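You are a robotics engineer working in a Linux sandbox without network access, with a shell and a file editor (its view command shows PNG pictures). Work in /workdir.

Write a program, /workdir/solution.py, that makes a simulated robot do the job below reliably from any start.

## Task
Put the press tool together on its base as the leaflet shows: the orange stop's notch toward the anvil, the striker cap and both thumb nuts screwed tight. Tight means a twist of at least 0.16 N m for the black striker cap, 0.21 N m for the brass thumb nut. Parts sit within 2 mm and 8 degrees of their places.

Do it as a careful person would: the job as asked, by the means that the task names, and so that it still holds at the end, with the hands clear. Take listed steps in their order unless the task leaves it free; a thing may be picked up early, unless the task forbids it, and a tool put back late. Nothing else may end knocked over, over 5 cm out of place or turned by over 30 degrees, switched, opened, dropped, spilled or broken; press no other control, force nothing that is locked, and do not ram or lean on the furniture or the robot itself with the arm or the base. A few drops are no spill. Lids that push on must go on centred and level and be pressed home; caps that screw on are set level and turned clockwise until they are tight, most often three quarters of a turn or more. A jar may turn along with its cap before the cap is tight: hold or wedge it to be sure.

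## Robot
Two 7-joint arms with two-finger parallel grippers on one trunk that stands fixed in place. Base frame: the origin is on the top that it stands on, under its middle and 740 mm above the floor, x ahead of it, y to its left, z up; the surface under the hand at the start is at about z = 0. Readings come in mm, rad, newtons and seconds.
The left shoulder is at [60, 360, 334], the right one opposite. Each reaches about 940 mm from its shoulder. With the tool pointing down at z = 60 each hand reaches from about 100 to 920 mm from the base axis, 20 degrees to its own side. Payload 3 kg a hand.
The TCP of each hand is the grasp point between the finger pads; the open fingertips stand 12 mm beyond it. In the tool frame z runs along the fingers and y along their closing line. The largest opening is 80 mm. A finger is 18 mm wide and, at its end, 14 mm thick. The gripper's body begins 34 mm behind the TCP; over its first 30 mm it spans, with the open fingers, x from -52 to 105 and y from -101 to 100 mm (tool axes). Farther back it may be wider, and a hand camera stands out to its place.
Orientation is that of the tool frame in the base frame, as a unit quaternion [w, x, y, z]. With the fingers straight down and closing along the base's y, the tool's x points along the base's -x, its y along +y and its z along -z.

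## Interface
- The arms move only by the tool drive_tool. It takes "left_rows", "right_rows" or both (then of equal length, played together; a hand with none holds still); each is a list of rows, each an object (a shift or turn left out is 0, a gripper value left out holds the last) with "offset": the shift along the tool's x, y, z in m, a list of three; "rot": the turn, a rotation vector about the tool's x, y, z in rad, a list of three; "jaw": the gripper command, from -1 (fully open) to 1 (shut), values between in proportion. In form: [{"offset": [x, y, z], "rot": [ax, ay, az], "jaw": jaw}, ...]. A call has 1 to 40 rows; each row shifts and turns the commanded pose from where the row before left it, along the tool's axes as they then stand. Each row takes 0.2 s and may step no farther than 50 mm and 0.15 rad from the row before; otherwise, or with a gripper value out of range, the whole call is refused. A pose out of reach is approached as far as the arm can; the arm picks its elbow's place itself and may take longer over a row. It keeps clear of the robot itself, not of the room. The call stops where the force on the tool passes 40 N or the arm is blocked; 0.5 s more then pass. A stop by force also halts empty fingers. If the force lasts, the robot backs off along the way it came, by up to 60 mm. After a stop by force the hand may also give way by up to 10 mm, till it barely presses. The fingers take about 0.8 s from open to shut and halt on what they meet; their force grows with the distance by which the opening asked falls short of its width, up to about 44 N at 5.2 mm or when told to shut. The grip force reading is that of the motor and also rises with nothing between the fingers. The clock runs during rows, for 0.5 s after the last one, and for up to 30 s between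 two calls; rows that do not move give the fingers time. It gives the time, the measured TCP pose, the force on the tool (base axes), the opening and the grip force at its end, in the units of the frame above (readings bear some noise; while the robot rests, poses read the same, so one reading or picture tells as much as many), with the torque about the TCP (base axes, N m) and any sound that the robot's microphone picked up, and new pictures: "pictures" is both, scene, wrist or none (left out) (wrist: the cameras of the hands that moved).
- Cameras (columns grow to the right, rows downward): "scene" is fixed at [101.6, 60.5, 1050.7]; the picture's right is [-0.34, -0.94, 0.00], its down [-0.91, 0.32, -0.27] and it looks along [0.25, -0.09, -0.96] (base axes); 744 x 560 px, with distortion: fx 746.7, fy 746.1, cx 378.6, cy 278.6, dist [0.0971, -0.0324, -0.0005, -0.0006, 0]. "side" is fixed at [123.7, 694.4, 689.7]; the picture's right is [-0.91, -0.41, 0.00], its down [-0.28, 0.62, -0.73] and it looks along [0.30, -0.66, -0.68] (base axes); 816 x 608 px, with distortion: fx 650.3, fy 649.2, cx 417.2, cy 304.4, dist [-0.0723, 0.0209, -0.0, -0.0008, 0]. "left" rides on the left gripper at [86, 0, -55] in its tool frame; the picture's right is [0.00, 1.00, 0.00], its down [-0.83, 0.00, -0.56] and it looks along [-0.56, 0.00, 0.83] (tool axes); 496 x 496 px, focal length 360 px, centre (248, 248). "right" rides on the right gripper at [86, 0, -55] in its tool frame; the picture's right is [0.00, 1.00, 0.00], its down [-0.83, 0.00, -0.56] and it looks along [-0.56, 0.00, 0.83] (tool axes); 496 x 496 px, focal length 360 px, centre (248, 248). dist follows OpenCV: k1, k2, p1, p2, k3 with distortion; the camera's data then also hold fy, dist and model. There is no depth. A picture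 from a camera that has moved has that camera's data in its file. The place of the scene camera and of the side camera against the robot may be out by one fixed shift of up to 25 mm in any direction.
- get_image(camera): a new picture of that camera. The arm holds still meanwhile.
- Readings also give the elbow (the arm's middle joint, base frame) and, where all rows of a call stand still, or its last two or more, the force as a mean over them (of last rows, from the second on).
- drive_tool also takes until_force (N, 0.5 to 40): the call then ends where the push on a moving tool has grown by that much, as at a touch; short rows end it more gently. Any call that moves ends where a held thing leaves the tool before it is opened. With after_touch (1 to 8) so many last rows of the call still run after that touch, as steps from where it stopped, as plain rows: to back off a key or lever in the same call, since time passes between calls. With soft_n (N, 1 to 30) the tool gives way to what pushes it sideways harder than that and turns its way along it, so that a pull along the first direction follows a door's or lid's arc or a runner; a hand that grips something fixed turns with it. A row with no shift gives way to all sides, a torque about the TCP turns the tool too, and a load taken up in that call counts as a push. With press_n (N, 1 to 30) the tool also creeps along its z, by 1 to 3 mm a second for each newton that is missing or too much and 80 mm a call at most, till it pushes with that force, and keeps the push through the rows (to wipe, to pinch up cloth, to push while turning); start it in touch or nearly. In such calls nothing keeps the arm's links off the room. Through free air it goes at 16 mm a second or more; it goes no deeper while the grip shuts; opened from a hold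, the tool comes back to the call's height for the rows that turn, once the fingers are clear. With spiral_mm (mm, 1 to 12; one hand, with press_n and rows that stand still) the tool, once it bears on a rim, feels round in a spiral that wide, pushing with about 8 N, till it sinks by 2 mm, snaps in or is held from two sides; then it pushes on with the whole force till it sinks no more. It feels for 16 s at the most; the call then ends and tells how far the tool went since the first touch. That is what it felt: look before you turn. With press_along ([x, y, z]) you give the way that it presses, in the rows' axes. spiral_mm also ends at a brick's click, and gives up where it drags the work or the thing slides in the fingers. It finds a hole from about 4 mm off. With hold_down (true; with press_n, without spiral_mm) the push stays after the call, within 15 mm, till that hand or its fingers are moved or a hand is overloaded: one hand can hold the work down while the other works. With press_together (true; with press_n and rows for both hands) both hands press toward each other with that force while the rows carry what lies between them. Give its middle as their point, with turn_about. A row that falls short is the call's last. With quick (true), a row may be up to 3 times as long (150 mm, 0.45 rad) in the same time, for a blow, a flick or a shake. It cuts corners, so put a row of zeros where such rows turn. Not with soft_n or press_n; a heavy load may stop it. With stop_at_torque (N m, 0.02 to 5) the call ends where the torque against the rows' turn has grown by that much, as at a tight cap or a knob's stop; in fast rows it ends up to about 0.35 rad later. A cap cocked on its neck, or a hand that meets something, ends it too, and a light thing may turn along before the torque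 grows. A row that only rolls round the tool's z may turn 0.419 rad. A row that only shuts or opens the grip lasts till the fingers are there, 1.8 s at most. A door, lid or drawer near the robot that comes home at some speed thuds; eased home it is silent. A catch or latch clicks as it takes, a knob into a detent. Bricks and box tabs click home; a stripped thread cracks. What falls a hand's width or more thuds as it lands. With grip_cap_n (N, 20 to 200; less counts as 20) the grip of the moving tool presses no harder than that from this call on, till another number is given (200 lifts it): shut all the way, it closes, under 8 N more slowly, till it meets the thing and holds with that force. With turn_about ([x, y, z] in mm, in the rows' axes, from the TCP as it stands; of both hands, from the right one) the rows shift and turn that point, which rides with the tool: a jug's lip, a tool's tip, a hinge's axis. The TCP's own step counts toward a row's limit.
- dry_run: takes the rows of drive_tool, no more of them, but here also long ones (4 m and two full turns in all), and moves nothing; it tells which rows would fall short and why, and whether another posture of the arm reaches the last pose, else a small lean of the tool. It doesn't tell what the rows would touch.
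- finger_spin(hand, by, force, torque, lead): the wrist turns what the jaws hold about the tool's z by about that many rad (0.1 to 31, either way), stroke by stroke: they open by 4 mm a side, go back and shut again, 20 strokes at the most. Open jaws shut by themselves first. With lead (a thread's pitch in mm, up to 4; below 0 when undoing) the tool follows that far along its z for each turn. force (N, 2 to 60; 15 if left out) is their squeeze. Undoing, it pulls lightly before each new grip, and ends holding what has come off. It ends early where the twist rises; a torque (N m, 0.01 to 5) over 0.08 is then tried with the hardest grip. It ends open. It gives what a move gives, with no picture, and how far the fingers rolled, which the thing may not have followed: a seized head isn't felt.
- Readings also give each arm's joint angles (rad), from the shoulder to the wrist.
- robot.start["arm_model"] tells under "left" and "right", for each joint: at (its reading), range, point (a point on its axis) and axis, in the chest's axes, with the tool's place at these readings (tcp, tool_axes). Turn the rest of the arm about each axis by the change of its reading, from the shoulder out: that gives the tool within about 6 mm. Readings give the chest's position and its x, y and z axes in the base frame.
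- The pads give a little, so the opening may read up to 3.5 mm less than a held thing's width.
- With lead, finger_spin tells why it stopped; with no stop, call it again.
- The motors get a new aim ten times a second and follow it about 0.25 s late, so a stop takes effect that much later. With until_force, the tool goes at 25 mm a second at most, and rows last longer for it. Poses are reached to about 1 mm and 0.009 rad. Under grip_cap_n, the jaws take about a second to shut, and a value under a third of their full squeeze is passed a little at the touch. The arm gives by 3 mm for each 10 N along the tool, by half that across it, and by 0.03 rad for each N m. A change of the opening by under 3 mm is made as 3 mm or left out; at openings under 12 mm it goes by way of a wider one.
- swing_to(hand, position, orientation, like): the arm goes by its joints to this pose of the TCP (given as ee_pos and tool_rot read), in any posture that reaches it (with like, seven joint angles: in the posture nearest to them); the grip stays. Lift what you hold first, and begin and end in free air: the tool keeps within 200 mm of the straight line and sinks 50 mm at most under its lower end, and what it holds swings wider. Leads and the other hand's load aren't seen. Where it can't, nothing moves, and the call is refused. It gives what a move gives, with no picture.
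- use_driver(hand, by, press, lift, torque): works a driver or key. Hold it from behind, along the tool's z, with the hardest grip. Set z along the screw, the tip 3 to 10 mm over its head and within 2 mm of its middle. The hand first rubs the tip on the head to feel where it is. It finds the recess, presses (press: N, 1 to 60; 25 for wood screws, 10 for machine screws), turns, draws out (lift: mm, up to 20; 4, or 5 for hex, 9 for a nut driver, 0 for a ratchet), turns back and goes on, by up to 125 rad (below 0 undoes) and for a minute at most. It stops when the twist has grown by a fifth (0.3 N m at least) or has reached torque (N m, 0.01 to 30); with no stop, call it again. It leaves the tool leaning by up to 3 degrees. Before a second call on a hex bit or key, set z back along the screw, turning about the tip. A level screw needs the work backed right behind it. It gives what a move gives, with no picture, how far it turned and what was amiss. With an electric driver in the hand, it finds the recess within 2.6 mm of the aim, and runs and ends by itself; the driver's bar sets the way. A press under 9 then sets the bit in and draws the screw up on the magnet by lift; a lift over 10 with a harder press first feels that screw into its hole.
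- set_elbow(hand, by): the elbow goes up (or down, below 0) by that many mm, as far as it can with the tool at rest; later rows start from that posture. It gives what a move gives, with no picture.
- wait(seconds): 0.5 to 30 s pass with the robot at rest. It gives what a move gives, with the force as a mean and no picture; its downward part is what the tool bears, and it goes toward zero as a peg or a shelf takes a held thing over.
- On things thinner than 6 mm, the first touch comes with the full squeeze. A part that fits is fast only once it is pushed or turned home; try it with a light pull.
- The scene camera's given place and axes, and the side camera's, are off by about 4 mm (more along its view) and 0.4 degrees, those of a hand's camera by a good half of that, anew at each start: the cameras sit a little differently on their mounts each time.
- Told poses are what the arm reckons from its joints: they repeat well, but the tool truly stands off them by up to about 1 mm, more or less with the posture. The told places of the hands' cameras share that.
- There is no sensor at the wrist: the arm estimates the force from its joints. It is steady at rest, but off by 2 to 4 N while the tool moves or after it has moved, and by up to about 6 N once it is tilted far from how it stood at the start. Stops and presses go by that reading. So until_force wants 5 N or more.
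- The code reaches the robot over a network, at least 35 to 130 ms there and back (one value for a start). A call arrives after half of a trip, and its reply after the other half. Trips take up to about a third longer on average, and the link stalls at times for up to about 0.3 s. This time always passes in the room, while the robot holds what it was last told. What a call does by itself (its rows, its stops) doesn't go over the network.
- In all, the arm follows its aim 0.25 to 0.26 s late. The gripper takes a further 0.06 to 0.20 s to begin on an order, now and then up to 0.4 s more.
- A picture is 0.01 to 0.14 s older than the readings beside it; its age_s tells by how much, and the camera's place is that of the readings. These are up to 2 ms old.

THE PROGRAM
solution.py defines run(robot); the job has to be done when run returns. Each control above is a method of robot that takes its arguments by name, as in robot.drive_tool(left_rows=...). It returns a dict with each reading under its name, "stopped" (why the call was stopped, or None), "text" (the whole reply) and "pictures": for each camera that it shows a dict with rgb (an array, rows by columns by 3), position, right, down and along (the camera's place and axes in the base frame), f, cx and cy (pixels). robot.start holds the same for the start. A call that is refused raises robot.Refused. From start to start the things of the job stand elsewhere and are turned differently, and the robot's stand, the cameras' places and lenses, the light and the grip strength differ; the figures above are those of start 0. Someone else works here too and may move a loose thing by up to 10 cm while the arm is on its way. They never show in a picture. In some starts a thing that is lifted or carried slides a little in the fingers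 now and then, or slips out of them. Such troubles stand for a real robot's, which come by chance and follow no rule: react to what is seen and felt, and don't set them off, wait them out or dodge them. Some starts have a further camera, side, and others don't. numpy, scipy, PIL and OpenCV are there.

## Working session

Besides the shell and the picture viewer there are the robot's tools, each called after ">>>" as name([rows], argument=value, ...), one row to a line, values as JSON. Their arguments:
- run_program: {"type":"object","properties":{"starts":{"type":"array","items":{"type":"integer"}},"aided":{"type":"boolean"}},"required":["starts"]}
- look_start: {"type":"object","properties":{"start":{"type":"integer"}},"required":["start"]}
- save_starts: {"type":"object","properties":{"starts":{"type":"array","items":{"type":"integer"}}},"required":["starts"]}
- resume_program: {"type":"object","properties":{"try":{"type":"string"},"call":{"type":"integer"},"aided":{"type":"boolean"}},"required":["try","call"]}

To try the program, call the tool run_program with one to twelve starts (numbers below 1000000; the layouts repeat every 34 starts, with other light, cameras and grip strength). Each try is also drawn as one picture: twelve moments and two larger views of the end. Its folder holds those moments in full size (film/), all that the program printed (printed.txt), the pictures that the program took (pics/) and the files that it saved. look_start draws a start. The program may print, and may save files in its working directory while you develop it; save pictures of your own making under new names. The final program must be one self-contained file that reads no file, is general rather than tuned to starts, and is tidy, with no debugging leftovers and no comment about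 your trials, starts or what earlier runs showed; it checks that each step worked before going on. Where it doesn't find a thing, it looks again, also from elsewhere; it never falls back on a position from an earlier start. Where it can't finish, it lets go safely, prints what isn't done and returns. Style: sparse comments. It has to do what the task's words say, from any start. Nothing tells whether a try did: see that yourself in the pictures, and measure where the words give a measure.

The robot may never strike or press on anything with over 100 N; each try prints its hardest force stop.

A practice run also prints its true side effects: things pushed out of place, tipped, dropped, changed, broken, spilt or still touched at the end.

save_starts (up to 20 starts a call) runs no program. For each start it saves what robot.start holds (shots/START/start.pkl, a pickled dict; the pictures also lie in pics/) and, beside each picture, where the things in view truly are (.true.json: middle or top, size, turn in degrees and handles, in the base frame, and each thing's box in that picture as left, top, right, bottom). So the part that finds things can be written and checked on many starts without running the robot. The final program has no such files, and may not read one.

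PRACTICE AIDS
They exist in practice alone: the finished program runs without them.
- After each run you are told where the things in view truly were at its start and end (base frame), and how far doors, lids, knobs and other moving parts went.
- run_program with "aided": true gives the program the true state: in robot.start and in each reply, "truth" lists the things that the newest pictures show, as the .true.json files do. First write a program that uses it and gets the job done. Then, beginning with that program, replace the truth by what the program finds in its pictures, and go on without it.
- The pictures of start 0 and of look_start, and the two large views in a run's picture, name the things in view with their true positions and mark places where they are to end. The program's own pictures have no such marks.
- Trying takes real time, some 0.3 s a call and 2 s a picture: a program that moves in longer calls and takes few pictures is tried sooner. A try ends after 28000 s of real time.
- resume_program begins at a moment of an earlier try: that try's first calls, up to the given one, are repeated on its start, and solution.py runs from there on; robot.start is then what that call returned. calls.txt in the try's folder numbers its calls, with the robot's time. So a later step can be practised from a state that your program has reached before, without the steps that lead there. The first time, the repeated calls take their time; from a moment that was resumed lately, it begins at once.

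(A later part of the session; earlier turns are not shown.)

>>> run_program(starts=[70,72,83,89,91,99,102,105,108,111,114,117], aided=true)

```text
start 70: the program ran to its end; ended at 594 s after 351 calls; force stops 24, the hardest at 62 N; side effects: none; picture: runs/025_start70/film.png
truly, at the start (base frame, mm): press tool base middle [352.0, -446.0, 61.0], turned -84.0 degrees; brass anvil middle [383.0, -632.0, 11.0], turned -88.0 degrees; steel dowel middle [335.0, -699.0, 23.0], turned -115.0 degrees; steel dowel middle [319.0, -736.0, 23.0], turned -115.0 degrees; orange back stop middle [461.0, -294.0, 6.0], turned 58.0 degrees; black stop collar middle [210.0, -375.0, 13.0], turned -154.0 degrees; blue die spring middle [134.0, -632.0, 16.0], turned -75.0 degrees; black stop collar middle [469.0, -589.0, 13.0], turned 97.0 degrees; blue die spring middle [465.0, -402.0, 16.0], turned -81.0 degrees; silver stripper plate middle [237.0, -140.0, 18.0], turned -88.0 degrees; red top plate middle [410.0, -269.0, 18.0], turned 174.0 degrees; steel punch middle [105.0, -743.0, 34.0], turned 52.0 degrees; black striker cap middle [486.0, -724.0, 16.0], turned -35.0 degrees; brass thumb nut middle [133.0, -456.0, 8.0], turned -130.0 degrees; brass thumb nut middle [220.0, -446.0, 8.0], turned -27.0 degrees; yellow flat plunger middle [368.0, 37.0, 21.0], turned -90.0 degrees
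truly, at the end (base frame, mm): press tool base middle [352.0, -446.0, 61.0], turned -84.0 degrees; brass anvil middle [352.0, -446.0, 25.0], turned 84.0 degrees; steel dowel middle [385.0, -418.0, 31.0], turned 141.0 degrees; steel dowel middle [390.0, -466.0, 31.0], turned -52.0 degrees; orange back stop middle [386.0, -443.0, 30.0], turned -84.0 degrees; black stop collar middle [345.0, -386.0, 37.0], turned -131.0 degrees; blue die spring middle [134.0, -632.0, 16.0], turned -75.0 degrees; black stop collar middle [358.0, -505.0, 37.0], turned 88.0 degrees; blue die spring middle [345.0, -387.0, 74.0], turned 120.0 degrees; silver stripper plate middle [351.0, -446.0, 54.0], turned 96.0 degrees; red top plate middle [451.0, -910.0, 10.0], turned 90.0 degrees; steel punch middle [105.0, -743.0, 34.0], turned 52.0 degrees; black striker cap middle [486.0, -724.0, 16.0], turned -35.0 degrees; brass thumb nut middle [133.0, -456.0, 8.0], turned -130.0 degrees; brass thumb nut middle [220.0, -446.0, 8.0], turned -27.0 degrees
Giving up: the spring could not be put in its place
Not done: spring, plate, punch, cap, nut, nut

start 72: the program ran to its end; ended at 404 s after 206 calls; force stops 1, the hardest at 40 N; side effects: none; picture: runs/025_start72/film.png
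truly, at the start (base frame, mm): press tool base middle [265.0, 12.0, 61.0], turned -90.0 degrees; brass anvil middle [329.0, -138.0, 11.0], turned 170.0 degrees; steel dowel middle [335.0, -313.0, 23.0], turned -60.0 degrees; steel dowel middle [355.0, -347.0, 23.0], turned -60.0 degrees; orange back stop middle [379.0, -48.0, 6.0], turned 61.0 degrees; black stop collar middle [316.0, 202.0, 13.0], turned 45.0 degrees; blue die spring middle [80.0, -100.0, 16.0], turned 139.0 degrees; black stop collar middle [162.0, -78.0, 13.0], turned 53.0 degrees; blue die spring middle [407.0, 110.0, 16.0], turned -154.0 degrees; silver stripper plate middle [221.0, 298.0, 18.0], turned -79.0 degrees; red top plate middle [133.0, 148.0, 10.0], turned -11.0 degrees; steel punch middle [141.0, -281.0, 34.0], turned -73.0 degrees; black striker cap middle [346.0, -227.0, 16.0], turned -111.0 degrees; brass thumb nut middle [184.0, -162.0, 8.0], turned -137.0 degrees; brass thumb nut middle [273.0, -176.0, 8.0], turned 167.0 degrees; press tool leaflet middle [550.0, -61.0, 133.0], turned -91.0 degrees
truly, at the end (base frame, mm): press tool base middle [265.0, 12.0, 61.0], turned -90.0 degrees; brass anvil middle [265.0, 13.0, 25.0], turned -161.0 degrees; steel dowel middle [301.0, 36.0, 31.0], turned 0.0 degrees; steel dowel middle [301.0, -12.0, 31.0], turned -31.0 degrees; orange back stop middle [299.0, 12.0, 30.0], turned -89.0 degrees; black stop collar middle [325.0, 190.0, 13.0], turned 46.0 degrees; blue die spring middle [80.0, -100.0, 16.0], turned 139.0 degrees; black stop collar middle [162.0, -78.0, 13.0], turned 53.0 degrees; blue die spring middle [407.0, 110.0, 16.0], turned -154.0 degrees; silver stripper plate middle [221.0, 298.0, 18.0], turned -79.0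 degrees; red top plate middle [133.0, 148.0, 10.0], turned -11.0 degrees; steel punch middle [141.0, -281.0, 34.0], turned -73.0 degrees; black striker cap middle [346.0, -227.0, 16.0], turned -111.0 degrees; brass thumb nut middle [184.0, -162.0, 8.0], turned -137.0 degrees; brass thumb nut middle [273.0, -176.0, 8.0], turned 167.0 degrees
Giving up: the collar could not be put in its place
Not done: collar, collar, stripper, spring, spring, plate, punch, cap, nut, nut

start 83: the program ran to its end; ended at 1187 s after 835 calls; force stops 0; side effects: none; picture: runs/025_start83/film.png
truly, at the start (base frame, mm): press tool base middle [315.0, -438.0, 61.0], turned -90.0 degrees; brass anvil middle [73.0, -603.0, 11.0], turned -151.0 degrees; steel dowel middle [272.0, -650.0, 23.0], turned -80.0 degrees; steel dowel middle [278.0, -690.0, 23.0], turned -80.0 degrees; orange back stop middle [481.0, -378.0, 6.0], turned -123.0 degrees; black stop collar middle [341.0, -806.0, 13.0], turned -143.0 degrees; blue die spring middle [145.0, -720.0, 16.0], turned -147.0 degrees; blue die spring middle [416.0, -718.0, 16.0], turned -162.0 degrees; silver stripper plate middle [190.0, -212.0, 18.0], turned -62.0 degrees; red top plate middle [283.0, -123.0, 23.0], turned -56.0 degrees; steel punch middle [128.0, -778.0, 34.0], turned 3.0 degrees; black striker cap middle [362.0, -706.0, 16.0], turned 12.0 degrees; brass thumb nut middle [194.0, -543.0, 8.0], turned 133.0 degrees; brass thumb nut middle [427.0, -557.0, 8.0], turned 49.0 degrees; yellow flat plunger middle [368.0, 37.0, 21.0], turned -90.0 degrees; red flat plunger middle [368.0, 95.0, 21.0], turned -90.0 degrees
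truly, at the end (base frame, mm): press tool base middle [315.0, -438.0, 61.0], turned -90.0 degrees; brass anvil middle [315.0, -438.0, 25.0], turned -62.0 degrees; steel dowel middle [351.0, -414.0, 31.0], turned -31.0 degrees; steel dowel middle [351.0, -462.0, 31.0], turned -45.0 degrees; orange back stop middle [349.0, -438.0, 30.0], turned -90.0 degrees; black stop collar middle [314.0, -497.0, 37.0], turned 82.0 degrees; blue die spring middle [315.0, -498.0, 74.0], turned -72.0 degrees; black stop collar middle [316.0, -378.0, 37.0], turned 167.0 degrees; blue die spring middle [315.0, -378.0, 74.0], turned -113.0 degrees; silver stripper plate middle [315.0, -437.0, 54.0], turned -90.0 degrees; red top plate middle [315.0, -437.0, 100.0], turned 89.0 degrees; steel punch middle [315.0, -437.0, 85.0], turned 78.0 degrees; black striker cap middle [315.0, -437.0, 120.0], turned -135.0 degrees; brass thumb nut middle [315.0, -378.0, 112.0], turned -170.0 degrees; brass thumb nut middle [315.0, -498.0, 112.0], turned 20.0 degrees
The press tool is together.

start 89: the program ran to its end; ended at 897 s after 576 calls; force stops 0; side effects: none; picture: runs/025_start89/film.png
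truly, at the start (base frame, mm): press tool base middle [154.0, -134.0, 61.0], turned -45.0 degrees; brass anvil middle [206.0, -295.0, 11.0], turned 141.0 degrees; steel dowel middle [368.0, -444.0, 23.0], turned -87.0 degrees; steel dowel middle [370.0, -484.0, 23.0], turned -87.0 degrees; orange back stop middle [327.0, -48.0, 6.0], turned 16.0 degrees; black stop collar middle [434.0, -99.0, 13.0], turned 104.0 degrees; blue die spring middle [286.0, -285.0, 16.0], turned -140.0 degrees; black stop collar middle [539.0, -451.0, 13.0], turned -140.0 degrees; blue die spring middle [350.0, -653.0, 16.0], turned 13.0 degrees; silver stripper plate middle [278.0, 180.0, 18.0], turned -99.0 degrees; red top plate middle [378.0, 124.0, 24.0], turned 67.0 degrees; steel punch middle [363.0, -388.0, 34.0], turned 53.0 degrees; black striker cap middle [369.0, -269.0, 16.0], turned 177.0 degrees; brass thumb nut middle [143.0, -448.0, 8.0], turned 53.0 degrees; brass thumb nut middle [245.0, -568.0, 8.0], turned -62.0 degrees; wooden pin block middle [370.0, -490.0, 10.0], turned -87.0 degrees
truly, at the end (base frame, mm): press tool base middle [154.0, -133.0, 61.0], turned -45.0 degrees; brass anvil middle [154.0, -134.0, 25.0], turned -144.0 degrees; steel dowel middle [162.0, -91.0, 31.0], turned 2.0 degrees; steel dowel middle [196.0, -125.0, 31.0], turned -13.0 degrees; orange back stop middle [178.0, -109.0, 30.0], turned -46.0 degrees; black stop collar middle [112.0, -91.0, 37.0], turned 44.0 degrees; blue die spring middle [111.0, -90.0, 74.0], turned 176.0 degrees; black stop collar middle [196.0, -176.0, 37.0], turned -50.0 degrees; blue die spring middle [196.0, -176.0, 74.0], turned 24.0 degrees; silver stripper plate middle [154.0, -134.0, 54.0], turned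 135.0 degrees; red top plate middle [154.0, -133.0, 100.0], turned -46.0 degrees; steel punch middle [154.0, -133.0, 85.0], turned -51.0 degrees; black striker cap middle [154.0, -133.0, 120.0], turned 163.0 degrees; brass thumb nut middle [111.0, -91.0, 112.0], turned 123.0 degrees; brass thumb nut middle [196.0, -176.0, 112.0], turned -6.0 degrees
The press tool is together.

start 91: the program ran to its end; ended at 882 s after 662 calls; force stops 0; side effects: none; picture: runs/025_start91/film.png
truly, at the start (base frame, mm): press tool base middle [344.0, 88.0, 61.0], turned 95.0 degrees; brass anvil middle [108.0, -143.0, 11.0], turned 148.0 degrees; steel dowel middle [385.0, -145.0, 23.0], turned -107.0 degrees; steel dowel middle [373.0, -183.0, 23.0], turned -107.0 degrees; orange back stop middle [398.0, 439.0, 6.0], turned 36.0 degrees; black stop collar middle [210.0, -95.0, 13.0], turned -149.0 degrees; blue die spring middle [258.0, -274.0, 16.0], turned 104.0 degrees; black stop collar middle [445.0, -62.0, 13.0], turned -140.0 degrees; blue die spring middle [401.0, -335.0, 16.0], turned 90.0 degrees; silver stripper plate middle [294.0, 297.0, 18.0], turned -76.0 degrees; red top plate middle [142.0, 172.0, 10.0], turned -157.0 degrees; steel punch middle [256.0, -216.0, 34.0], turned 75.0 degrees; black striker cap middle [212.0, -164.0, 16.0], turned 169.0 degrees; brass thumb nut middle [179.0, -333.0, 8.0], turned -123.0 degrees; brass thumb nut middle [437.0, -395.0, 8.0], turned 162.0 degrees; press tool leaflet middle [607.0, 71.0, 133.0], turned -91.0 degrees
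truly, at the end (base frame, mm): press tool base middle [344.0, 88.0, 61.0], turned 95.0 degrees; brass anvil middle [344.0, 88.0, 25.0], turned -148.0 degrees; steel dowel middle [310.0, 61.0, 31.0], turned -40.0 degrees; steel dowel middle [306.0, 109.0, 31.0], turned -85.0 degrees; orange back stop middle [311.0, 85.0, 30.0], turned 95.0 degrees; black stop collar middle [339.0, 148.0, 37.0], turned -137.0 degrees; blue die spring middle [349.0, 28.0, 74.0], turned 147.0 degrees; black stop collar middle [349.0, 28.0, 37.0], turned -119.0 degrees; blue die spring middle [339.0, 148.0, 74.0], turned 149.0 degrees; silver stripper plate middle [344.0, 88.0, 54.0], turned -85.0 degrees; red top plate middle [344.0, 88.0, 100.0], turned 94.0 degrees; steel punch middle [344.0, 88.0, 85.0], turned 109.0 degrees; black striker cap middle [344.0, 88.0, 120.0], turned -157.0 degrees; brass thumb nut middle [349.0, 28.0, 112.0], turned 164.0 degrees; brass thumb nut middle [339.0, 148.0, 112.0], turned -153.0 degrees
The press tool is together.

start 99: the program ran to its end; ended at 844 s after 599 calls; force stops 0; side effects: none; picture: runs/025_start99/film.png
truly, at the start (base frame, mm): press tool base middle [169.0, 65.0, 61.0], turned -179.0 degrees; brass anvil middle [217.0, -122.0, 11.0], turned 74.0 degrees; steel dowel middle [390.0, -280.0, 23.0], turned -84.0 degrees; steel dowel middle [394.0, -320.0, 23.0], turned -84.0 degrees; orange back stop middle [381.0, 140.0, 6.0], turned 140.0 degrees; black stop collar middle [301.0, -390.0, 13.0], turned -40.0 degrees; blue die spring middle [347.0, -36.0, 16.0], turned -125.0 degrees; black stop collar middle [194.0, -264.0, 13.0], turned -171.0 degrees; blue die spring middle [490.0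, -377.0, 16.0], turned -136.0 degrees; silver stripper plate middle [206.0, 227.0, 18.0], turned -86.0 degrees; red top plate middle [389.0, 277.0, 10.0], turned 116.0 degrees; steel punch middle [540.0, -470.0, 34.0], turned -37.0 degrees; black striker cap middle [587.0, -230.0, 16.0], turned 147.0 degrees; brass thumb nut middle [406.0, -188.0, 8.0], turned 90.0 degrees; brass thumb nut middle [329.0, -458.0, 8.0], turned -135.0 degrees; press tool leaflet middle [582.0, 90.0, 133.0], turned -85.0 degrees
truly, at the end (base frame, mm): press tool base middle [169.0, 65.0, 61.0], turned -179.0 degrees; brass anvil middle [170.0, 65.0, 25.0], turned 80.0 degrees; steel dowel middle [194.0, 29.0, 31.0], turned 125.0 degrees; steel dowel middle [146.0, 28.0, 31.0], turned -14.0 degrees; orange back stop middle [170.0, 31.0, 30.0], turned -179.0 degrees; black stop collar middle [110.0, 63.0, 37.0], turned -81.0 degrees; blue die spring middle [230.0, 66.0, 74.0], turned -109.0 degrees; black stop collar middle [229.0, 66.0, 37.0], turned 70.0 degrees; blue die spring middle [110.0, 64.0, 74.0], turned -51.0 degrees; silver stripper plate middle [169.0, 65.0, 54.0], turned 1.0 degrees; red top plate middle [170.0, 65.0, 100.0], turned 1.0 degrees; steel punch middle [169.0, 65.0, 85.0], turned 52.0 degrees; black striker cap middle [170.0, 65.0, 120.0], turned -149.0 degrees; brass thumb nut middle [229.0, 66.0, 112.0], turned 157.0 degrees; brass thumb nut middle [109.0, 63.0, 112.0], turned -145.0 degrees
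The press tool is together.

start 102: the program ran to its end; ended at 1028 s after 786 calls; force stops 0; side effects: none; picture: runs/025_start102/film.png
truly, at the start (base frame, mm): press tool base middle [385.0, 40.0, 61.0], turned 9.0 degrees; brass anvil middle [235.0, 134.0, 11.0], turned 51.0 degrees; steel dowel middle [276.0, -151.0, 23.0], turned -82.0 degrees; steel dowel middle [282.0, -191.0, 23.0], turned -82.0 degrees; orange back stop middle [384.0, 173.0, 6.0], turned -72.0 degrees; black stop collar middle [382.0, -76.0, 13.0], turned 141.0 degrees; blue die spring middle [473.0, -67.0, 16.0], turned 160.0 degrees; black stop collar middle [103.0, -113.0, 13.0], turned 34.0 degrees; blue die spring middle [231.0, 39.0, 16.0], turned -14.0 degrees; silver stripper plate middle [226.0, 273.0, 18.0], turned -89.0 degrees; red top plate middle [346.0, 291.0, 24.0], turned -12.0 degrees; steel punch middle [409.0, -376.0, 34.0], turned -122.0 degrees; black striker cap middle [431.0, -151.0, 16.0], turned 139.0 degrees; brass thumb nut middle [302.0, -325.0, 8.0], turned 110.0 degrees; brass thumb nut middle [606.0, -285.0, 8.0], turned -69.0 degrees; press tool leaflet middle [609.0, 7.0, 133.0], turned -92.0 degrees
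truly, at the end (base frame, mm): press tool base middle [383.0, 40.0, 61.0], turned 7.0 degrees; brass anvil middle [382.0, 40.0, 25.0], turned 58.0 degrees; steel dowel middle [354.0, 73.0, 31.0], turned -97.0 degrees; steel dowel middle [402.0, 79.0, 31.0], turned -70.0 degrees; orange back stop middle [379.0, 73.0, 30.0], turned 7.0 degrees; black stop collar middle [323.0, 33.0, 37.0], turned 149.0 degrees; blue die spring middle [442.0, 48.0, 74.0], turned 167.0 degrees; black stop collar middle [442.0, 48.0, 37.0], turned 119.0 degrees; blue die spring middle [323.0, 32.0, 74.0], turned -8.0 degrees; silver stripper plate middle [382.0, 40.0, 54.0], turned 7.0 degrees; red top plate middle [383.0, 40.0, 100.0], turned 7.0 degrees; steel punch middle [383.0, 40.0, 85.0], turned -68.0 degrees; black striker cap middle [383.0, 40.0, 120.0], turned 161.0 degrees; brass thumb nut middle [323.0, 33.0, 112.0], turned 157.0 degrees; brass thumb nut middle [442.0, 48.0, 112.0], turned -45.0 degrees
The press tool is together.

start 105: the program ran to its end; ended at 965 s after 713 calls; force stops 1, the hardest at 40 N; side effects: none; picture: runs/025_start105/film.png
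truly, at the start (base frame, mm): press tool base middle [306.0, 30.0, 61.0], turned -89.0 degrees; brass anvil middle [76.0, -118.0, 11.0], turned 47.0 degrees; steel dowel middle [466.0, -138.0, 23.0], turned -86.0 degrees; steel dowel middle [469.0, -178.0, 23.0], turned -86.0 degrees; orange back stop middle [108.0, 178.0, 6.0], turned -173.0 degrees; black stop collar middle [157.0, -261.0, 13.0], turned -48.0 degrees; blue die spring middle [343.0, 185.0, 16.0], turned 134.0 degrees; black stop collar middle [368.0, -115.0, 13.0], turned 102.0 degrees; blue die spring middle [150.0, -28.0, 16.0], turned 58.0 degrees; silver stripper plate middle [379.0, 365.0, 18.0], turned -97.0 degrees; red top plate middle [506.0, 415.0, 20.0], turned 96.0 degrees; steel punch middle [342.0, -223.0, 34.0], turned -20.0 degrees; black striker cap middle [217.0, -120.0, 16.0], turned -135.0 degrees; brass thumb nut middle [277.0, -203.0, 8.0], turned 173.0 degrees; brass thumb nut middle [404.0, 113.0, 8.0], turned 47.0 degrees; wooden plate rest middle [433.0, 355.0, 7.0], turned -101.0 degrees
truly, at the end (base frame, mm): press tool base middle [306.0, 30.0, 61.0], turned -89.0 degrees; steel dowel middle [341.0, 55.0, 31.0], turned -133.0 degrees; steel dowel middle [342.0, 7.0, 31.0], turned -78.0 degrees; orange back stop middle [340.0, 31.0, 30.0], turned -89.0 degrees; black stop collar middle [307.0, -30.0, 37.0], turned -172.0 degrees; blue die spring middle [304.0, 90.0, 74.0], turned 114.0 degrees; black stop collar middle [304.0, 91.0, 37.0], turned 122.0 degrees; blue die spring middle [307.0, -30.0, 74.0], turned -111.0 degrees; silver stripper plate middle [306.0, 30.0, 54.0], turned -89.0 degrees; red top plate middle [305.0, 30.0, 100.0], turned -89.0 degrees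; steel punch middle [305.0, 30.0, 85.0], turned -38.0 degrees; black striker cap middle [305.0, 30.0, 120.0], turned -107.0 degrees; brass thumb nut middle [307.0, -30.0, 112.0], turned 159.0 degrees; brass thumb nut middle [304.0, 90.0, 112.0], turned -5.0 degrees
The press tool is together.

start 108: the program ran to its end; ended at 798 s after 542 calls; force stops 0; side effects: none; picture: runs/025_start108/film.png
truly, at the start (base frame, mm): press tool base middle [293.0, -200.0, 61.0], turned 179.0 degrees; brass anvil middle [257.0, -43.0, 11.0], turned 67.0 degrees; steel dowel middle [388.0, -367.0, 23.0], turned -77.0 degrees; steel dowel middle [397.0, -406.0, 23.0], turned -77.0 degrees; orange back stop middle [330.0, 39.0, 6.0], turned 56.0 degrees; black stop collar middle [355.0, -83.0, 13.0], turned 4.0 degrees; blue die spring middle [454.0, -237.0, 16.0], turned -44.0 degrees; black stop collar middle [149.0, 46.0, 13.0], turned 138.0 degrees; blue die spring middle [314.0, -371.0, 16.0], turned 89.0 degrees; silver stripper plate middle [236.0, 267.0, 18.0], turned -99.0 degrees; red top plate middle [408.0, 281.0, 19.0], turned 158.0 degrees; steel punch middle [502.0, -258.0, 34.0], turned 169.0 degrees; black striker cap middle [273.0, -434.0, 16.0], turned 154.0 degrees; brass thumb nut middle [211.0, -376.0, 8.0], turned 98.0 degrees; brass thumb nut middle [146.0, -82.0, 8.0], turned 113.0 degrees; press tool leaflet middle [616.0, 7.0, 133.0], turned -94.0 degrees
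truly, at the end (base frame, mm): press tool base middle [293.0, -200.0, 61.0], turned 178.0 degrees; brass anvil middle [293.0, -199.0, 25.0], turned 37.0 degrees; steel dowel middle [316.0, -236.0, 31.0], turned -47.0 degrees; steel dowel middle [268.0, -235.0, 31.0], turned 148.0 degrees; orange back stop middle [292.0, -233.0, 30.0], turned 178.0 degrees; black stop collar middle [353.0, -201.0, 37.0], turned 2.0 degrees; blue die spring middle [353.0, -201.0, 74.0], turned -45.0 degrees; black stop collar middle [233.0, -198.0, 37.0], turned 121.0 degrees; blue die spring middle [233.0, -198.0, 74.0], turned 90.0 degrees; silver stripper plate middle [292.0, -200.0, 54.0], turned -2.0 degrees; red top plate middle [293.0, -200.0, 100.0], turned -2.0 degrees; steel punch middle [293.0, -199.0, 85.0], turned 153.0 degrees; black striker cap middle [293.0, -200.0, 120.0], turned -163.0 degrees; brass thumb nut middle [353.0, -201.0, 112.0], turned 44.0 degrees; brass thumb nut middle [233.0, -198.0, 112.0], turned 94.0 degrees
The press tool is together.

start 111: the program ran to its end; ended at 786 s after 552 calls; force stops 0; side effects: none; picture: runs/025_start111/film.png
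truly, at the start (base frame, mm): press tool base middle [358.0, 26.0, 61.0], turned -99.0 degrees; brass anvil middle [216.0, 45.0, 11.0], turned -140.0 degrees; steel dowel middle [279.0, -196.0, 23.0], turned -88.0 degrees; steel dowel middle [280.0, -236.0, 23.0], turned -88.0 degrees; orange back stop middle [131.0, 94.0, 6.0], turned 178.0 degrees; black stop collar middle [459.0, -141.0, 13.0], turned 129.0 degrees; blue die spring middle [348.0, -253.0, 16.0], turned -67.0 degrees; black stop collar middle [207.0, -19.0, 13.0], turned -7.0 degrees; blue die spring middle [286.0, -369.0, 16.0], turned -53.0 degrees; silver stripper plate middle [283.0, 255.0, 18.0], turned -97.0 degrees; red top plate middle [438.0, 223.0, 24.0], turned -68.0 degrees; steel punch middle [113.0, -179.0, 34.0], turned 120.0 degrees; black striker cap middle [467.0, -31.0, 16.0], turned 173.0 degrees; brass thumb nut middle [214.0, -321.0, 8.0], turned -89.0 degrees; brass thumb nut middle [433.0, -246.0, 8.0], turned 101.0 degrees; press tool leaflet middle [619.0, -17.0, 133.0], turned -90.0 degrees
truly, at the end (base frame, mm): press tool base middle [358.0, 26.0, 61.0], turned -99.0 degrees; brass anvil middle [358.0, 26.0, 25.0], turned -150.0 degrees; steel dowel middle [397.0, 44.0, 31.0], turned -24.0 degrees; steel dowel middle [389.0, -3.0, 31.0], turned -43.0 degrees; orange back stop middle [391.0, 20.0, 30.0], turned -99.0 degrees; black stop collar middle [348.0, -33.0, 37.0], turned 149.0 degrees; blue die spring middle [367.0, 86.0, 74.0], turned -30.0 degrees; black stop collar middle [367.0, 85.0, 37.0], turned -17.0 degrees; blue die spring middle [348.0, -33.0, 74.0], turned -138.0 degrees; silver stripper plate middle [357.0, 27.0, 54.0], turned -99.0 degrees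; red top plate middle [358.0, 27.0, 100.0], turned -100.0 degrees; steel punch middle [358.0, 26.0, 85.0], turned 37.0 degrees; black striker cap middle [358.0, 27.0, 120.0], turned -167.0 degrees; brass thumb nut middle [348.0, -33.0, 112.0], turned -39.0 degrees; brass thumb nut middle [367.0, 86.0, 112.0], turned 109.0 degrees
The press tool is together.

start 114: the program ran to its end; ended at 370 s after 212 calls; force stops 0; side effects: none; picture: runs/025_start114/film.png
truly, at the start (base frame, mm): press tool base middle [236.0, -72.0, 61.0], turned 127.0 degrees; brass anvil middle [390.0, 55.0, 11.0], turned 27.0 degrees; steel dowel middle [389.0, -295.0, 23.0], turned -79.0 degrees; steel dowel middle [397.0, -334.0, 23.0], turned -79.0 degrees; orange back stop middle [128.0, 73.0, 6.0], turned -23.0 degrees; black stop collar middle [334.0, -219.0, 13.0], turned -1.0 degrees; blue die spring middle [399.0, -119.0, 16.0], turned 36.0 degrees; black stop collar middle [411.0, -64.0, 13.0], turned 82.0 degrees; blue die spring middle [480.0, -315.0, 16.0], turned 160.0 degrees; silver stripper plate middle [211.0, 251.0, 18.0], turned -103.0 degrees; red top plate middle [375.0, 199.0, 19.0], turned -106.0 degrees; steel punch middle [534.0, -369.0, 34.0], turned -42.0 degrees; black striker cap middle [198.0, -212.0, 16.0], turned -63.0 degrees; brass thumb nut middle [293.0, -327.0, 8.0], turned 5.0 degrees; brass thumb nut middle [274.0, -400.0, 8.0], turned -121.0 degrees; press tool leaflet middle [625.0, -73.0, 133.0], turned -92.0 degrees
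truly, at the end (base frame, mm): press tool base middle [236.0, -72.0, 61.0], turned 127.0 degrees; brass anvil middle [236.0, -71.0, 25.0], turned -10.0 degrees; steel dowel middle [222.0, -112.0, 31.0], turned -143.0 degrees; steel dowel middle [193.0, -74.0, 31.0], turned -98.0 degrees; orange back stop middle [209.0, -92.0, 30.0], turned 126.0 degrees; black stop collar middle [273.0, -120.0, 37.0], turned -9.0 degrees; blue die spring middle [399.0, -119.0, 16.0], turned 36.0 degrees; black stop collar middle [200.0, -24.0, 37.0], turned 119.0 degrees; blue die spring middle [474.0, -303.0, 16.0], turned 151.0 degrees; silver stripper plate middle [523.0, -316.0, 6.0], turned -149.0 degrees; red top plate middle [375.0, 199.0, 19.0], turned -106.0 degrees; steel punch middle [534.0, -369.0, 34.0], turned -42.0 degrees; black striker cap middle [198.0, -212.0, 16.0], turned -63.0 degrees; brass thumb nut middle [293.0, -327.0, 8.0], turned 5.0 degrees; brass thumb nut middle [274.0, -400.0, 8.0], turned -121.0 degrees
Giving up: the stripper could not be put in its place
Not done: stripper, spring, spring, plate, punch, cap, nut, nut

start 117: the program ran to its end; ended at 1003 s after 666 calls; force stops 0; side effects: none; picture: runs/025_start117/film.png
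truly, at the start (base frame, mm): press tool base middle [315.0, -438.0, 61.0], turned -90.0 degrees; brass anvil middle [73.0, -603.0, 11.0], turned -151.0 degrees; steel dowel middle [272.0, -650.0, 23.0], turned -80.0 degrees; steel dowel middle [278.0, -690.0, 23.0], turned -80.0 degrees; orange back stop middle [481.0, -378.0, 6.0], turned -123.0 degrees; black stop collar middle [341.0, -806.0, 13.0], turned -143.0 degrees; blue die spring middle [145.0, -720.0, 16.0], turned -147.0 degrees; black stop collar middle [183.0, -460.0, 13.0], turned 93.0 degrees; blue die spring middle [416.0, -718.0, 16.0], turned -162.0 degrees; silver stripper plate middle [190.0, -212.0, 18.0], turned -62.0 degrees; red top plate middle [283.0, -123.0, 23.0], turned -56.0 degrees; steel punch middle [128.0, -778.0, 34.0], turned 3.0 degrees; black striker cap middle [362.0, -706.0, 16.0], turned 12.0 degrees; brass thumb nut middle [194.0, -543.0, 8.0], turned 133.0 degrees; brass thumb nut middle [427.0, -557.0, 8.0], turned 49.0 degrees; yellow flat plunger middle [368.0, 37.0, 21.0], turned -90.0 degrees
truly, at the end (base frame, mm): press tool base middle [315.0, -438.0, 61.0], turned -90.0 degrees; brass anvil middle [315.0, -438.0, 25.0], turned -62.0 degrees; steel dowel middle [351.0, -414.0, 31.0], turned -30.0 degrees; steel dowel middle [351.0, -462.0, 31.0], turned -46.0 degrees; orange back stop middle [349.0, -438.0, 30.0], turned -90.0 degrees; black stop collar middle [315.0, -498.0, 37.0], turned 67.0 degrees; blue die spring middle [315.0, -499.0, 74.0], turned -87.0 degrees; black stop collar middle [315.0, -378.0, 37.0], turned 168.0 degrees; blue die spring middle [314.0, -378.0, 74.0], turned -111.0 degrees; silver stripper plate middle [315.0, -438.0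, 54.0], turned -90.0 degrees; red top plate middle [315.0, -438.0, 100.0], turned 90.0 degrees; steel punch middle [315.0, -438.0, 85.0], turned 64.0 degrees; black striker cap middle [315.0, -438.0, 120.0], turned 27.0 degrees; brass thumb nut middle [315.0, -378.0, 112.0], turned -164.0 degrees; brass thumb nut middle [315.0, -498.0, 112.0], turned 15.0 degrees
The press tool is together.
```

```bash
cd /workdir; cat dev/ev.py; python3 dev/ev.py 025_start70 170 351 | cut -c1-250 | head -60
```

```text
import sys,re
L=open(f'/workdir/runs/{sys.argv[1]}/log.txt').read().split('\n'); last='0'; out=[]
lo,hi=(int(sys.argv[2]),int(sys.argv[3])) if len(sys.argv)>3 else (0,1e9); pat=sys.argv[4] if len(sys.argv)>4 else 'DROP|!!|inspect|pick|put_down|NO ROUTE|REFUSED|left the tool|relocate'
for l in L:
    m=re.match(r'  #(\d+) ',l)
    if m: last=m[1]
    if lo<=int(last)<=hi and re.search(pat,l): out.append(f'{last} '+re.sub(r' (sh|n|t|c)[0-9.]+(?= )','',re.sub(r'\[<.*>\] | askew 0.0','',re.sub(r' +',' ',l)))[:170])
print('\n'.join(out))
191 < direct_pick -> [leg(right 2.2 gap 58) grip(36 1.6 lie 0) leg(right 2.4 gap 44)] 2.9s
191 > pick <stripper [ 236. -140.7 18. ] tilt 0 s0.68 err [-1. -0.7 0. ] true tilt 0> leg(right 2.2 gap 58) grip(36 1.6 lie 0) leg(right 2.4 gap 44)
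202 < inspect <stripper [ 236.1 -140.8 18. ] tilt 0 s0.79 err [-0.9 -0.8 0. ] true tilt 0> kept 1.7s
207 < direct_pick -> [leg(right 2.3 gap 58) grip(36 1.6 lie 0) leg(right 2.5 gap 44)] 2.8s
207 > pick <stripper [ 236.1 -140.8 18. ] tilt 0 s0.79 err [-0.9 -0.8 0. ] true tilt 0> leg(right 2.3 gap 58) grip(36 1.6 lie 0) leg(right 2.5 gap 44)
227 < direct_pick -> [leg(right 1.5 gap 48) grip(26 1.4 lie 0) leg(right 1.4 gap 34)] 1.6s
227 > pick <spring [ 465.1 -400.3 16. ] tilt 0 s0.89 err [0.1 1.7 0. ] true tilt 0> leg(right 1.5 gap 48) grip(26 1.4 lie 0) leg(right 1.4 gap 34)
247 < direct_pick -> [leg(left 0.5 gap 48) grip(26 2.3 lie 0) leg(left 3.8 gap 34)] 2.1s
247 > pick <spring [388.7 580. 16. ] tilt 0 s0.73 err [ 43.7 967. -58. ] true tilt 0> leg(left 0.5 gap 48) grip(26 2.3 lie 0) leg(left 3.8 gap 34)
258 < NO ROUTE [0.64, 0.62, 0.0, 2.05, -0.11, 1.31, -0.06] [-1.24, 1.22, 0.01, 0.88, 0.1, 0.2, 3.02] [[394.0, 588.0, 35.0], [356.0, -503.0, 175.0]] arm [40. 4.9] hand [ 9.9 1
258 !! the left arm finds no clear way; trying again
262 !! the left arm was stopped on its way: stopped (left hand): the force on the tool passed its limit at 49 N (the readings are from after the stop); the commanded pose is 
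265 > put_down left
265 < direct_pick -> [leg(right 1.9 gap 48) grip(26 1.5 lie 0) leg(right 0.7 gap 34)] 1.5s
266 !! the left arm was stopped on its way: stopped (left hand): the force on the tool passed its limit at 40 N (the readings are from after the stop); the commanded pose is 
269 > put_down left
269 < direct_pick -> [leg(right 1.9 gap 48) grip(26 1.5 lie 0) leg(right 0.7 gap 34)] 1.5s
270 !! the left arm was stopped on its way: stopped (left hand): the force on the tool passed its limit at 45 N (the readings are from after the stop); the commanded pose is 
273 > put_down left
273 < direct_pick -> [leg(right 1.9 gap 48) grip(26 1.5 lie 0) leg(right 0.7 gap 34)] 1.7s
274 !! the left arm was stopped on its way: stopped (left hand): the force on the tool passed its limit at 46 N (the readings are from after the stop); the commanded pose is 
277 > put_down left
277 < direct_pick -> [leg(right 1.9 gap 48) grip(26 1.5 lie 0) leg(right 0.7 gap 34)] 1.6s
278 !! the left arm was stopped on its way: stopped (left hand): the force on the tool passed its limit at 53 N (the readings are from after the stop); the commanded pose is 
281 > put_down left
281 < direct_pick -> [leg(right 1.9 gap 48) grip(26 1.5 lie 0) leg(right 0.7 gap 34)] 1.7s
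282 !! the left arm was stopped on its way: stopped (left hand): the force on the tool passed its limit at 52 N (the readings are from after the stop); the commanded pose is 
285 > put_down left
285 < direct_pick -> [leg(right 1.9 gap 48) grip(26 1.5 lie 0) leg(right 0.7 gap 34)] 1.5s
286 !! the left arm was stopped on its way: stopped (left hand): the force on the tool passed its limit at 47 N (the readings are from after the stop); the commanded pose is 
289 > put_down left
289 < direct_pick -> [leg(right 1.9 gap 48) grip(26 1.5 lie 0) leg(right 0.7 gap 34)] 2.0s
290 !! the left arm was stopped on its way: stopped (left hand): the force on the tool passed its limit at 42 N (the readings are from after the stop); the commanded pose is 
293 > put_down left
293 < direct_pick -> [leg(right 1.9 gap 48) grip(26 1.5 lie 0) leg(right 0.7 gap 34)] 1.8s
294 !! the left arm was stopped on its way: stopped (left hand): the force on the tool passed its limit at 40 N (the readings are from after the stop); the commanded pose is 
297 > put_down left
297 < direct_pick -> [leg(right 1.9 gap 48) grip(26 1.5 lie 0) leg(right 0.7 gap 34)] 2.1s
298 !! the left arm was stopped on its way: stopped (left hand): the force on the tool passed its limit at 52 N (the readings are from after the stop); the commanded pose is 
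301 > put_down left
301 < direct_pick -> [leg(right 1.9 gap 48) grip(26 1.5 lie 0) leg(right 0.7 gap 34)] 1.6s
302 !! the left arm was stopped on its way: stopped (left hand): the force on the tool passed its limit at 40 N (the readings are from after the stop); the commanded pose is 
305 > put_down left
305 < direct_pick -> [leg(right 1.9 gap 48) grip(26 1.5 lie 0) leg(right 0.7 gap 34)] 1.7s
306 !! the left arm was stopped on its way: stopped (left hand): the force on the tool passed its limit at 40 N (the readings are from after the stop); the commanded pose is 
309 > put_down left
309 < direct_pick -> [leg(right 1.9 gap 48) grip(26 1.5 lie 0) leg(right 0.7 gap 34)] 1.6s
310 !! the left arm was stopped on its way: stopped (left hand): the force on the tool passed its limit at 43 N (the readings are from after the stop); the commanded pose is 
313 > put_down left
313 < direct_pick -> [leg(right 1.9 gap 48) grip(26 1.5 lie 0) leg(right 0.7 gap 34)] 1.6s
314 !! the left arm was stopped on its way: stopped (left hand): the force on the tool passed its limit at 56 N (the readings are from after the stop); the commanded pose is 
317 > put_down left
317 < direct_pick -> [leg(right 1.9 gap 48) grip(26 1.5 lie 0) leg(right 0.7 gap 34)] 1.7s
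318 !! the left arm was stopped on its way: stopped (left hand): the force on the tool passed its limit at 42 N (the readings are from after the stop); the commanded pose is 
321 > put_down left
321 < direct_pick -> [leg(right 1.9 gap 48) grip(26 1.5 lie 0) leg(right 0.7 gap 34)] 1.5s
322 !! the left arm was stopped on its way: stopped (left hand): the force on the tool passed its limit at 62 N (the readings are from after the stop); the commanded pose is 
325 > put_down left
325 < direct_pick -> [leg(right 1.9 gap 48) grip(26 1.5 lie 0) leg(right 0.7 gap 34)] 1.7s
326 !! the left arm was stopped on its way: stopped (left hand): the force on the tool passed its limit at 44 N (the readings are from after the stop); the commanded pose is 
```

```bash
cd /workdir && awk '/> pick <collar/{f=1} f' runs/025_start72/log.txt | cut -c1-260 | head -90
```

```text
> pick <collar [315.5 201.3  13. ] tilt 0 s0.89 sh0.89 n230 t0.90 c0.00 err [-0.5 -0.7  0. ] true tilt 0> leg(right 0.4 gap 48) grip(26 0.0 askew 0.0 lie 0) leg(right 1.0 gap 34)
  #113 t221.3 drive r [298.6  12.1  80. ] F [ 0.7  1.1 -0.8] Tz -0.22 gap 48.0 0.1   
  #114 t223.3 swing r [315.6 201.3 137.8] F [ 1.5 -0.1  0.4] Tz -0.24 gap 48.0 0.1   
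  #115 t224.3 swing r [315.3 201.8  86. ] F [ 1.1 -1.2  1.8] Tz -0.25 gap 48.0 0.1   
  #116 pic right
< find_part -> True <collar [315.7 201.9  13. ] tilt 0 s0.77 sh0.77 n82 t0.99 c0.05 err [-0.3 -0.1  0. ] true tilt 0> 0.1s
  #117 t226.1 drive r [315.7 201.9  50.8] F [ 1.8  0.6 -0.7] Tz -0.15 gap 48.0 0.0   
  #118 t227.8 drive r [315.5 202.1  26. ] F [ 1.3 -0.3  0.8] Tz -0.28 gap 48.0 0.0 {'until_force': 12}  
  #119 pic right
< find_part -> True <collar [315.5 201.8  13. ] tilt 0 s0.85 sh0.85 n88 t1.00 c0.23 err [-0.5 -0.2  0. ] true tilt 0> 0.1s
  #120 t229.2 drive r [315.5 202.1  26.3] F [0.9 0.1 0.8] Tz -0.23 gap 25.3 30.4  the force on the tool passed its limit at 40 N (the readings 
  #121 t230.5 drive r [315.3 202.3  86.6] F [ 0.4  0.6 -0.2] Tz -0.25 gap 26.0 1.6   
!! the collar is not in the fingers; trying again
> recover seat:collar
  #122 t232.1 wait r [315.7 202.1  86.2] F [ 0.2  0.1 -0.3] Tz -0.27 gap 26.0 0.9 {'seconds': 1.0}  
  #123 t234.6 drive r [315.5 201.7 131. ] F [ 0.   0.5 -0.5] Tz -0.14 gap 26.0 1.5 {'until_force': 20}  
> deliver right seat:collar
> put_down right
< direct_pick -> [leg(right 0.3 gap 48) grip(26 0.0 askew 0.0 lie 0) leg(right 1.0 gap 34)] 1.4s
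  #124 t237.0 swing r [325.  190.2  86.6] F [ 0.9 -0.6  0.7] Tz -0.15 gap 26.0 1.6   
  #125 t238.3 drive r [325.3 190.2  51.1] F [ 1.  -0.8  0.5] Tz -0.06 gap 26.0 1.6   
!! the collar is not in the fingers; trying again
> recover seat:collar
  #126 t239.9 wait r [325.1 190.   50.9] F [ 1.  -0.9  0.5] Tz -0.05 gap 26.0 1.6 {'seconds': 1.0}  
  #127 t242.4 drive r [325.5 190.   95.8] F [ 1.2  0.  -0.3] Tz -0.21 gap 26.0 1.8 {'until_force': 20}  
> deliver right seat:collar
> put_down right
< direct_pick -> [leg(right 0.3 gap 48) grip(26 0.0 askew 0.0 lie 0) leg(right 1.0 gap 34)] 1.1s
  #128 t244.7 drive r [324.7 190.2  51.4] F [ 0.9 -0.7  0.8] Tz -0.04 gap 26.0 2.1   
!! the collar is not in the fingers; trying again
> recover seat:collar
  #129 t246.4 wait r [324.7 190.2  51.2] F [ 0.9 -0.7  0.6] Tz -0.02 gap 26.0 1.4 {'seconds': 1.0}  
  #130 t248.8 drive r [324.9 190.   96.5] F [ 1.2 -1.1  0.5] Tz -0.15 gap 26.0 1.1 {'until_force': 20}  
> deliver right seat:collar
> put_down right
< direct_pick -> [leg(right 0.3 gap 48) grip(26 0.0 askew 0.0 lie 0) leg(right 1.0 gap 34)] 1.0s
  #131 t250.8 swing r [325.3 190.7  86. ] F [ 1.2 -1.3  0. ] Tz -0.19 gap 26.0 1.7   
  #132 t252.1 drive r [324.8 189.6  50.4] F [ 0.8 -0.3  0.9] Tz -0.22 gap 26.0 1.9   
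!! the collar is not in the fingers; trying again
> recover seat:collar
  #133 t253.7 wait r [324.8 189.7  50.9] F [ 1.  -0.5  0.8] Tz -0.23 gap 26.0 1.8 {'seconds': 1.0}  
  #134 t256.3 drive r [324.8 189.7  95.4] F [ 1.2 -0.2  0.2] Tz -0.12 gap 26.0 1.9 {'until_force': 20}  
> deliver right seat:collar
> put_down right
< direct_pick -> [leg(right 0.3 gap 48) grip(26 0.0 askew 0.0 lie 0) leg(right 1.0 gap 34)] 1.1s
  #135 t258.7 drive r [325.3 189.9  51.3] F [1.9 0.2 0.8] Tz -0.08 gap 26.0 2.0   
!! the collar is not in the fingers; trying again
> recover seat:collar
  #136 t260.4 wait r [325.1 189.7  51. ] F [1.9 0.2 0.6] Tz -0.08 gap 26.0 1.6 {'seconds': 1.0}  
  #137 t262.8 drive r [325.6 189.7  96.2] F [ 1.4 -0.6 -0.1] Tz -0.2 gap 26.0 1.2 {'until_force': 20}  
> deliver right seat:collar
> put_down right
< direct_pick -> [leg(right 0.3 gap 48) grip(26 0.0 askew 0.0 lie 0) leg(right 1.0 gap 34)] 1.1s
  #138 t265.4 drive r [324.9 189.6  51.3] F [ 1.8 -0.7 -0.1] Tz -0.13 gap 26.0 1.6   
!! the collar is not in the fingers; trying again
> recover seat:collar
  #139 t267.0 wait r [324.9 189.6  51.1] F [ 1.9 -0.7 -0.6] Tz -0.14 gap 26.0 1.7 {'seconds': 1.0}  
  #140 t269.5 drive r [325.2 189.3  96.3] F [ 1.7 -0.2  0.2] Tz -0.18 gap 26.0 1.5 {'until_force': 20}  
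> deliver right seat:collar
> put_down right
< direct_pick -> [leg(right 0.3 gap 48) grip(26 0.0 askew 0.0 lie 0) leg(right 1.0 gap 34)] 1.4s
  #141 t271.9 swing r [325.2 189.9  86.5] F [ 2.   0.5 -0.1] Tz -0.17 gap 26.0 1.7   
  #142 t273.2 drive r [325.4 190.   51. ] F [1.1 0.1 1.5] Tz -0.26 gap 26.0 1.8   
!! the collar is not in the fingers; trying again
> recover seat:collar
  #143 t274.8 wait r [325.2 189.9  51.2] F [1.1 0.1 1.3] Tz -0.26 gap 26.0 1.6 {'seconds': 1.0}  
  #144 t277.3 drive r [324.8 190.   96.2] F [ 0.3 -0.7  0.4] Tz 0.04 gap 26.0 1.2 {'until_force': 20}  
> deliver right seat:collar
> put_down right
< direct_pick -> [leg(right 0.3 gap 48) grip(26 0.0 askew 0.0 lie 0) leg(right 1.0 gap 34)] 1.0s
  #145 t279.5 drive r [325.  190.1  51.2] F [1.1 0.9 0.8] Tz -0.08 gap 26.0 1.3   
!! the collar is not in the fingers; trying again
> recover seat:collar
  #146 t281.2 wait r [325.2 189.9  51.2] F [1.  0.7 0.7] Tz -0.08 gap 26.0 1.5 {'seconds': 1.0}  
  #147 t283.6 drive r [325.6 189.3  96.3] F [ 1.2  0.1 -0.7] Tz -0.2 gap 26.0 1.4 {'until_force': 20}  
> deliver right seat:collar
> put_down right
< direct_pick -> [leg(right 0.3 gap 48) grip(26 0.0 askew 0.0 lie 0) leg(right 1.0 gap 34)] 0.9s
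  #148 t286.0 drive r [325.3 189.7  50.9] F [ 0.3 -0.6  0.1] Tz -0.16 gap 26.0 1.7   
!! the collar is not in the fingers; trying again
> recover seat:collar
  #149 t287.7 wait r [325.2 189.7  51.1] F [ 0.3 -0.6  0.1] Tz -0.18 gap 26.0 1.1 {'seconds': 1.0}  
  #150 t290.1 drive r [324.9 189.9  96. ] F [ 1.3 -0.4 -0.5] Tz -0.16 gap 26.0 1.4 {'until_force': 20}  
> deliver right seat:collar
> put_down right
< direct_pick -> [leg(right 0.3 gap 48) grip(26 0.0 askew 0.0 lie 0) leg(right 1.0 gap 34)] 1.0s
  #151 t292.1 swing r [324.9 189.9  86. ] F [ 1.1 -1.6 -0.5] Tz -0.08 gap 26.0 2.3   
  #152 t293.3 drive r [325.4 190.2  50.7] F [ 1.4 -0.3 -0.2] Tz -0.14 gap 26.0 1.4   
!! the collar is not in the fingers; trying again
> recover seat:collar
```

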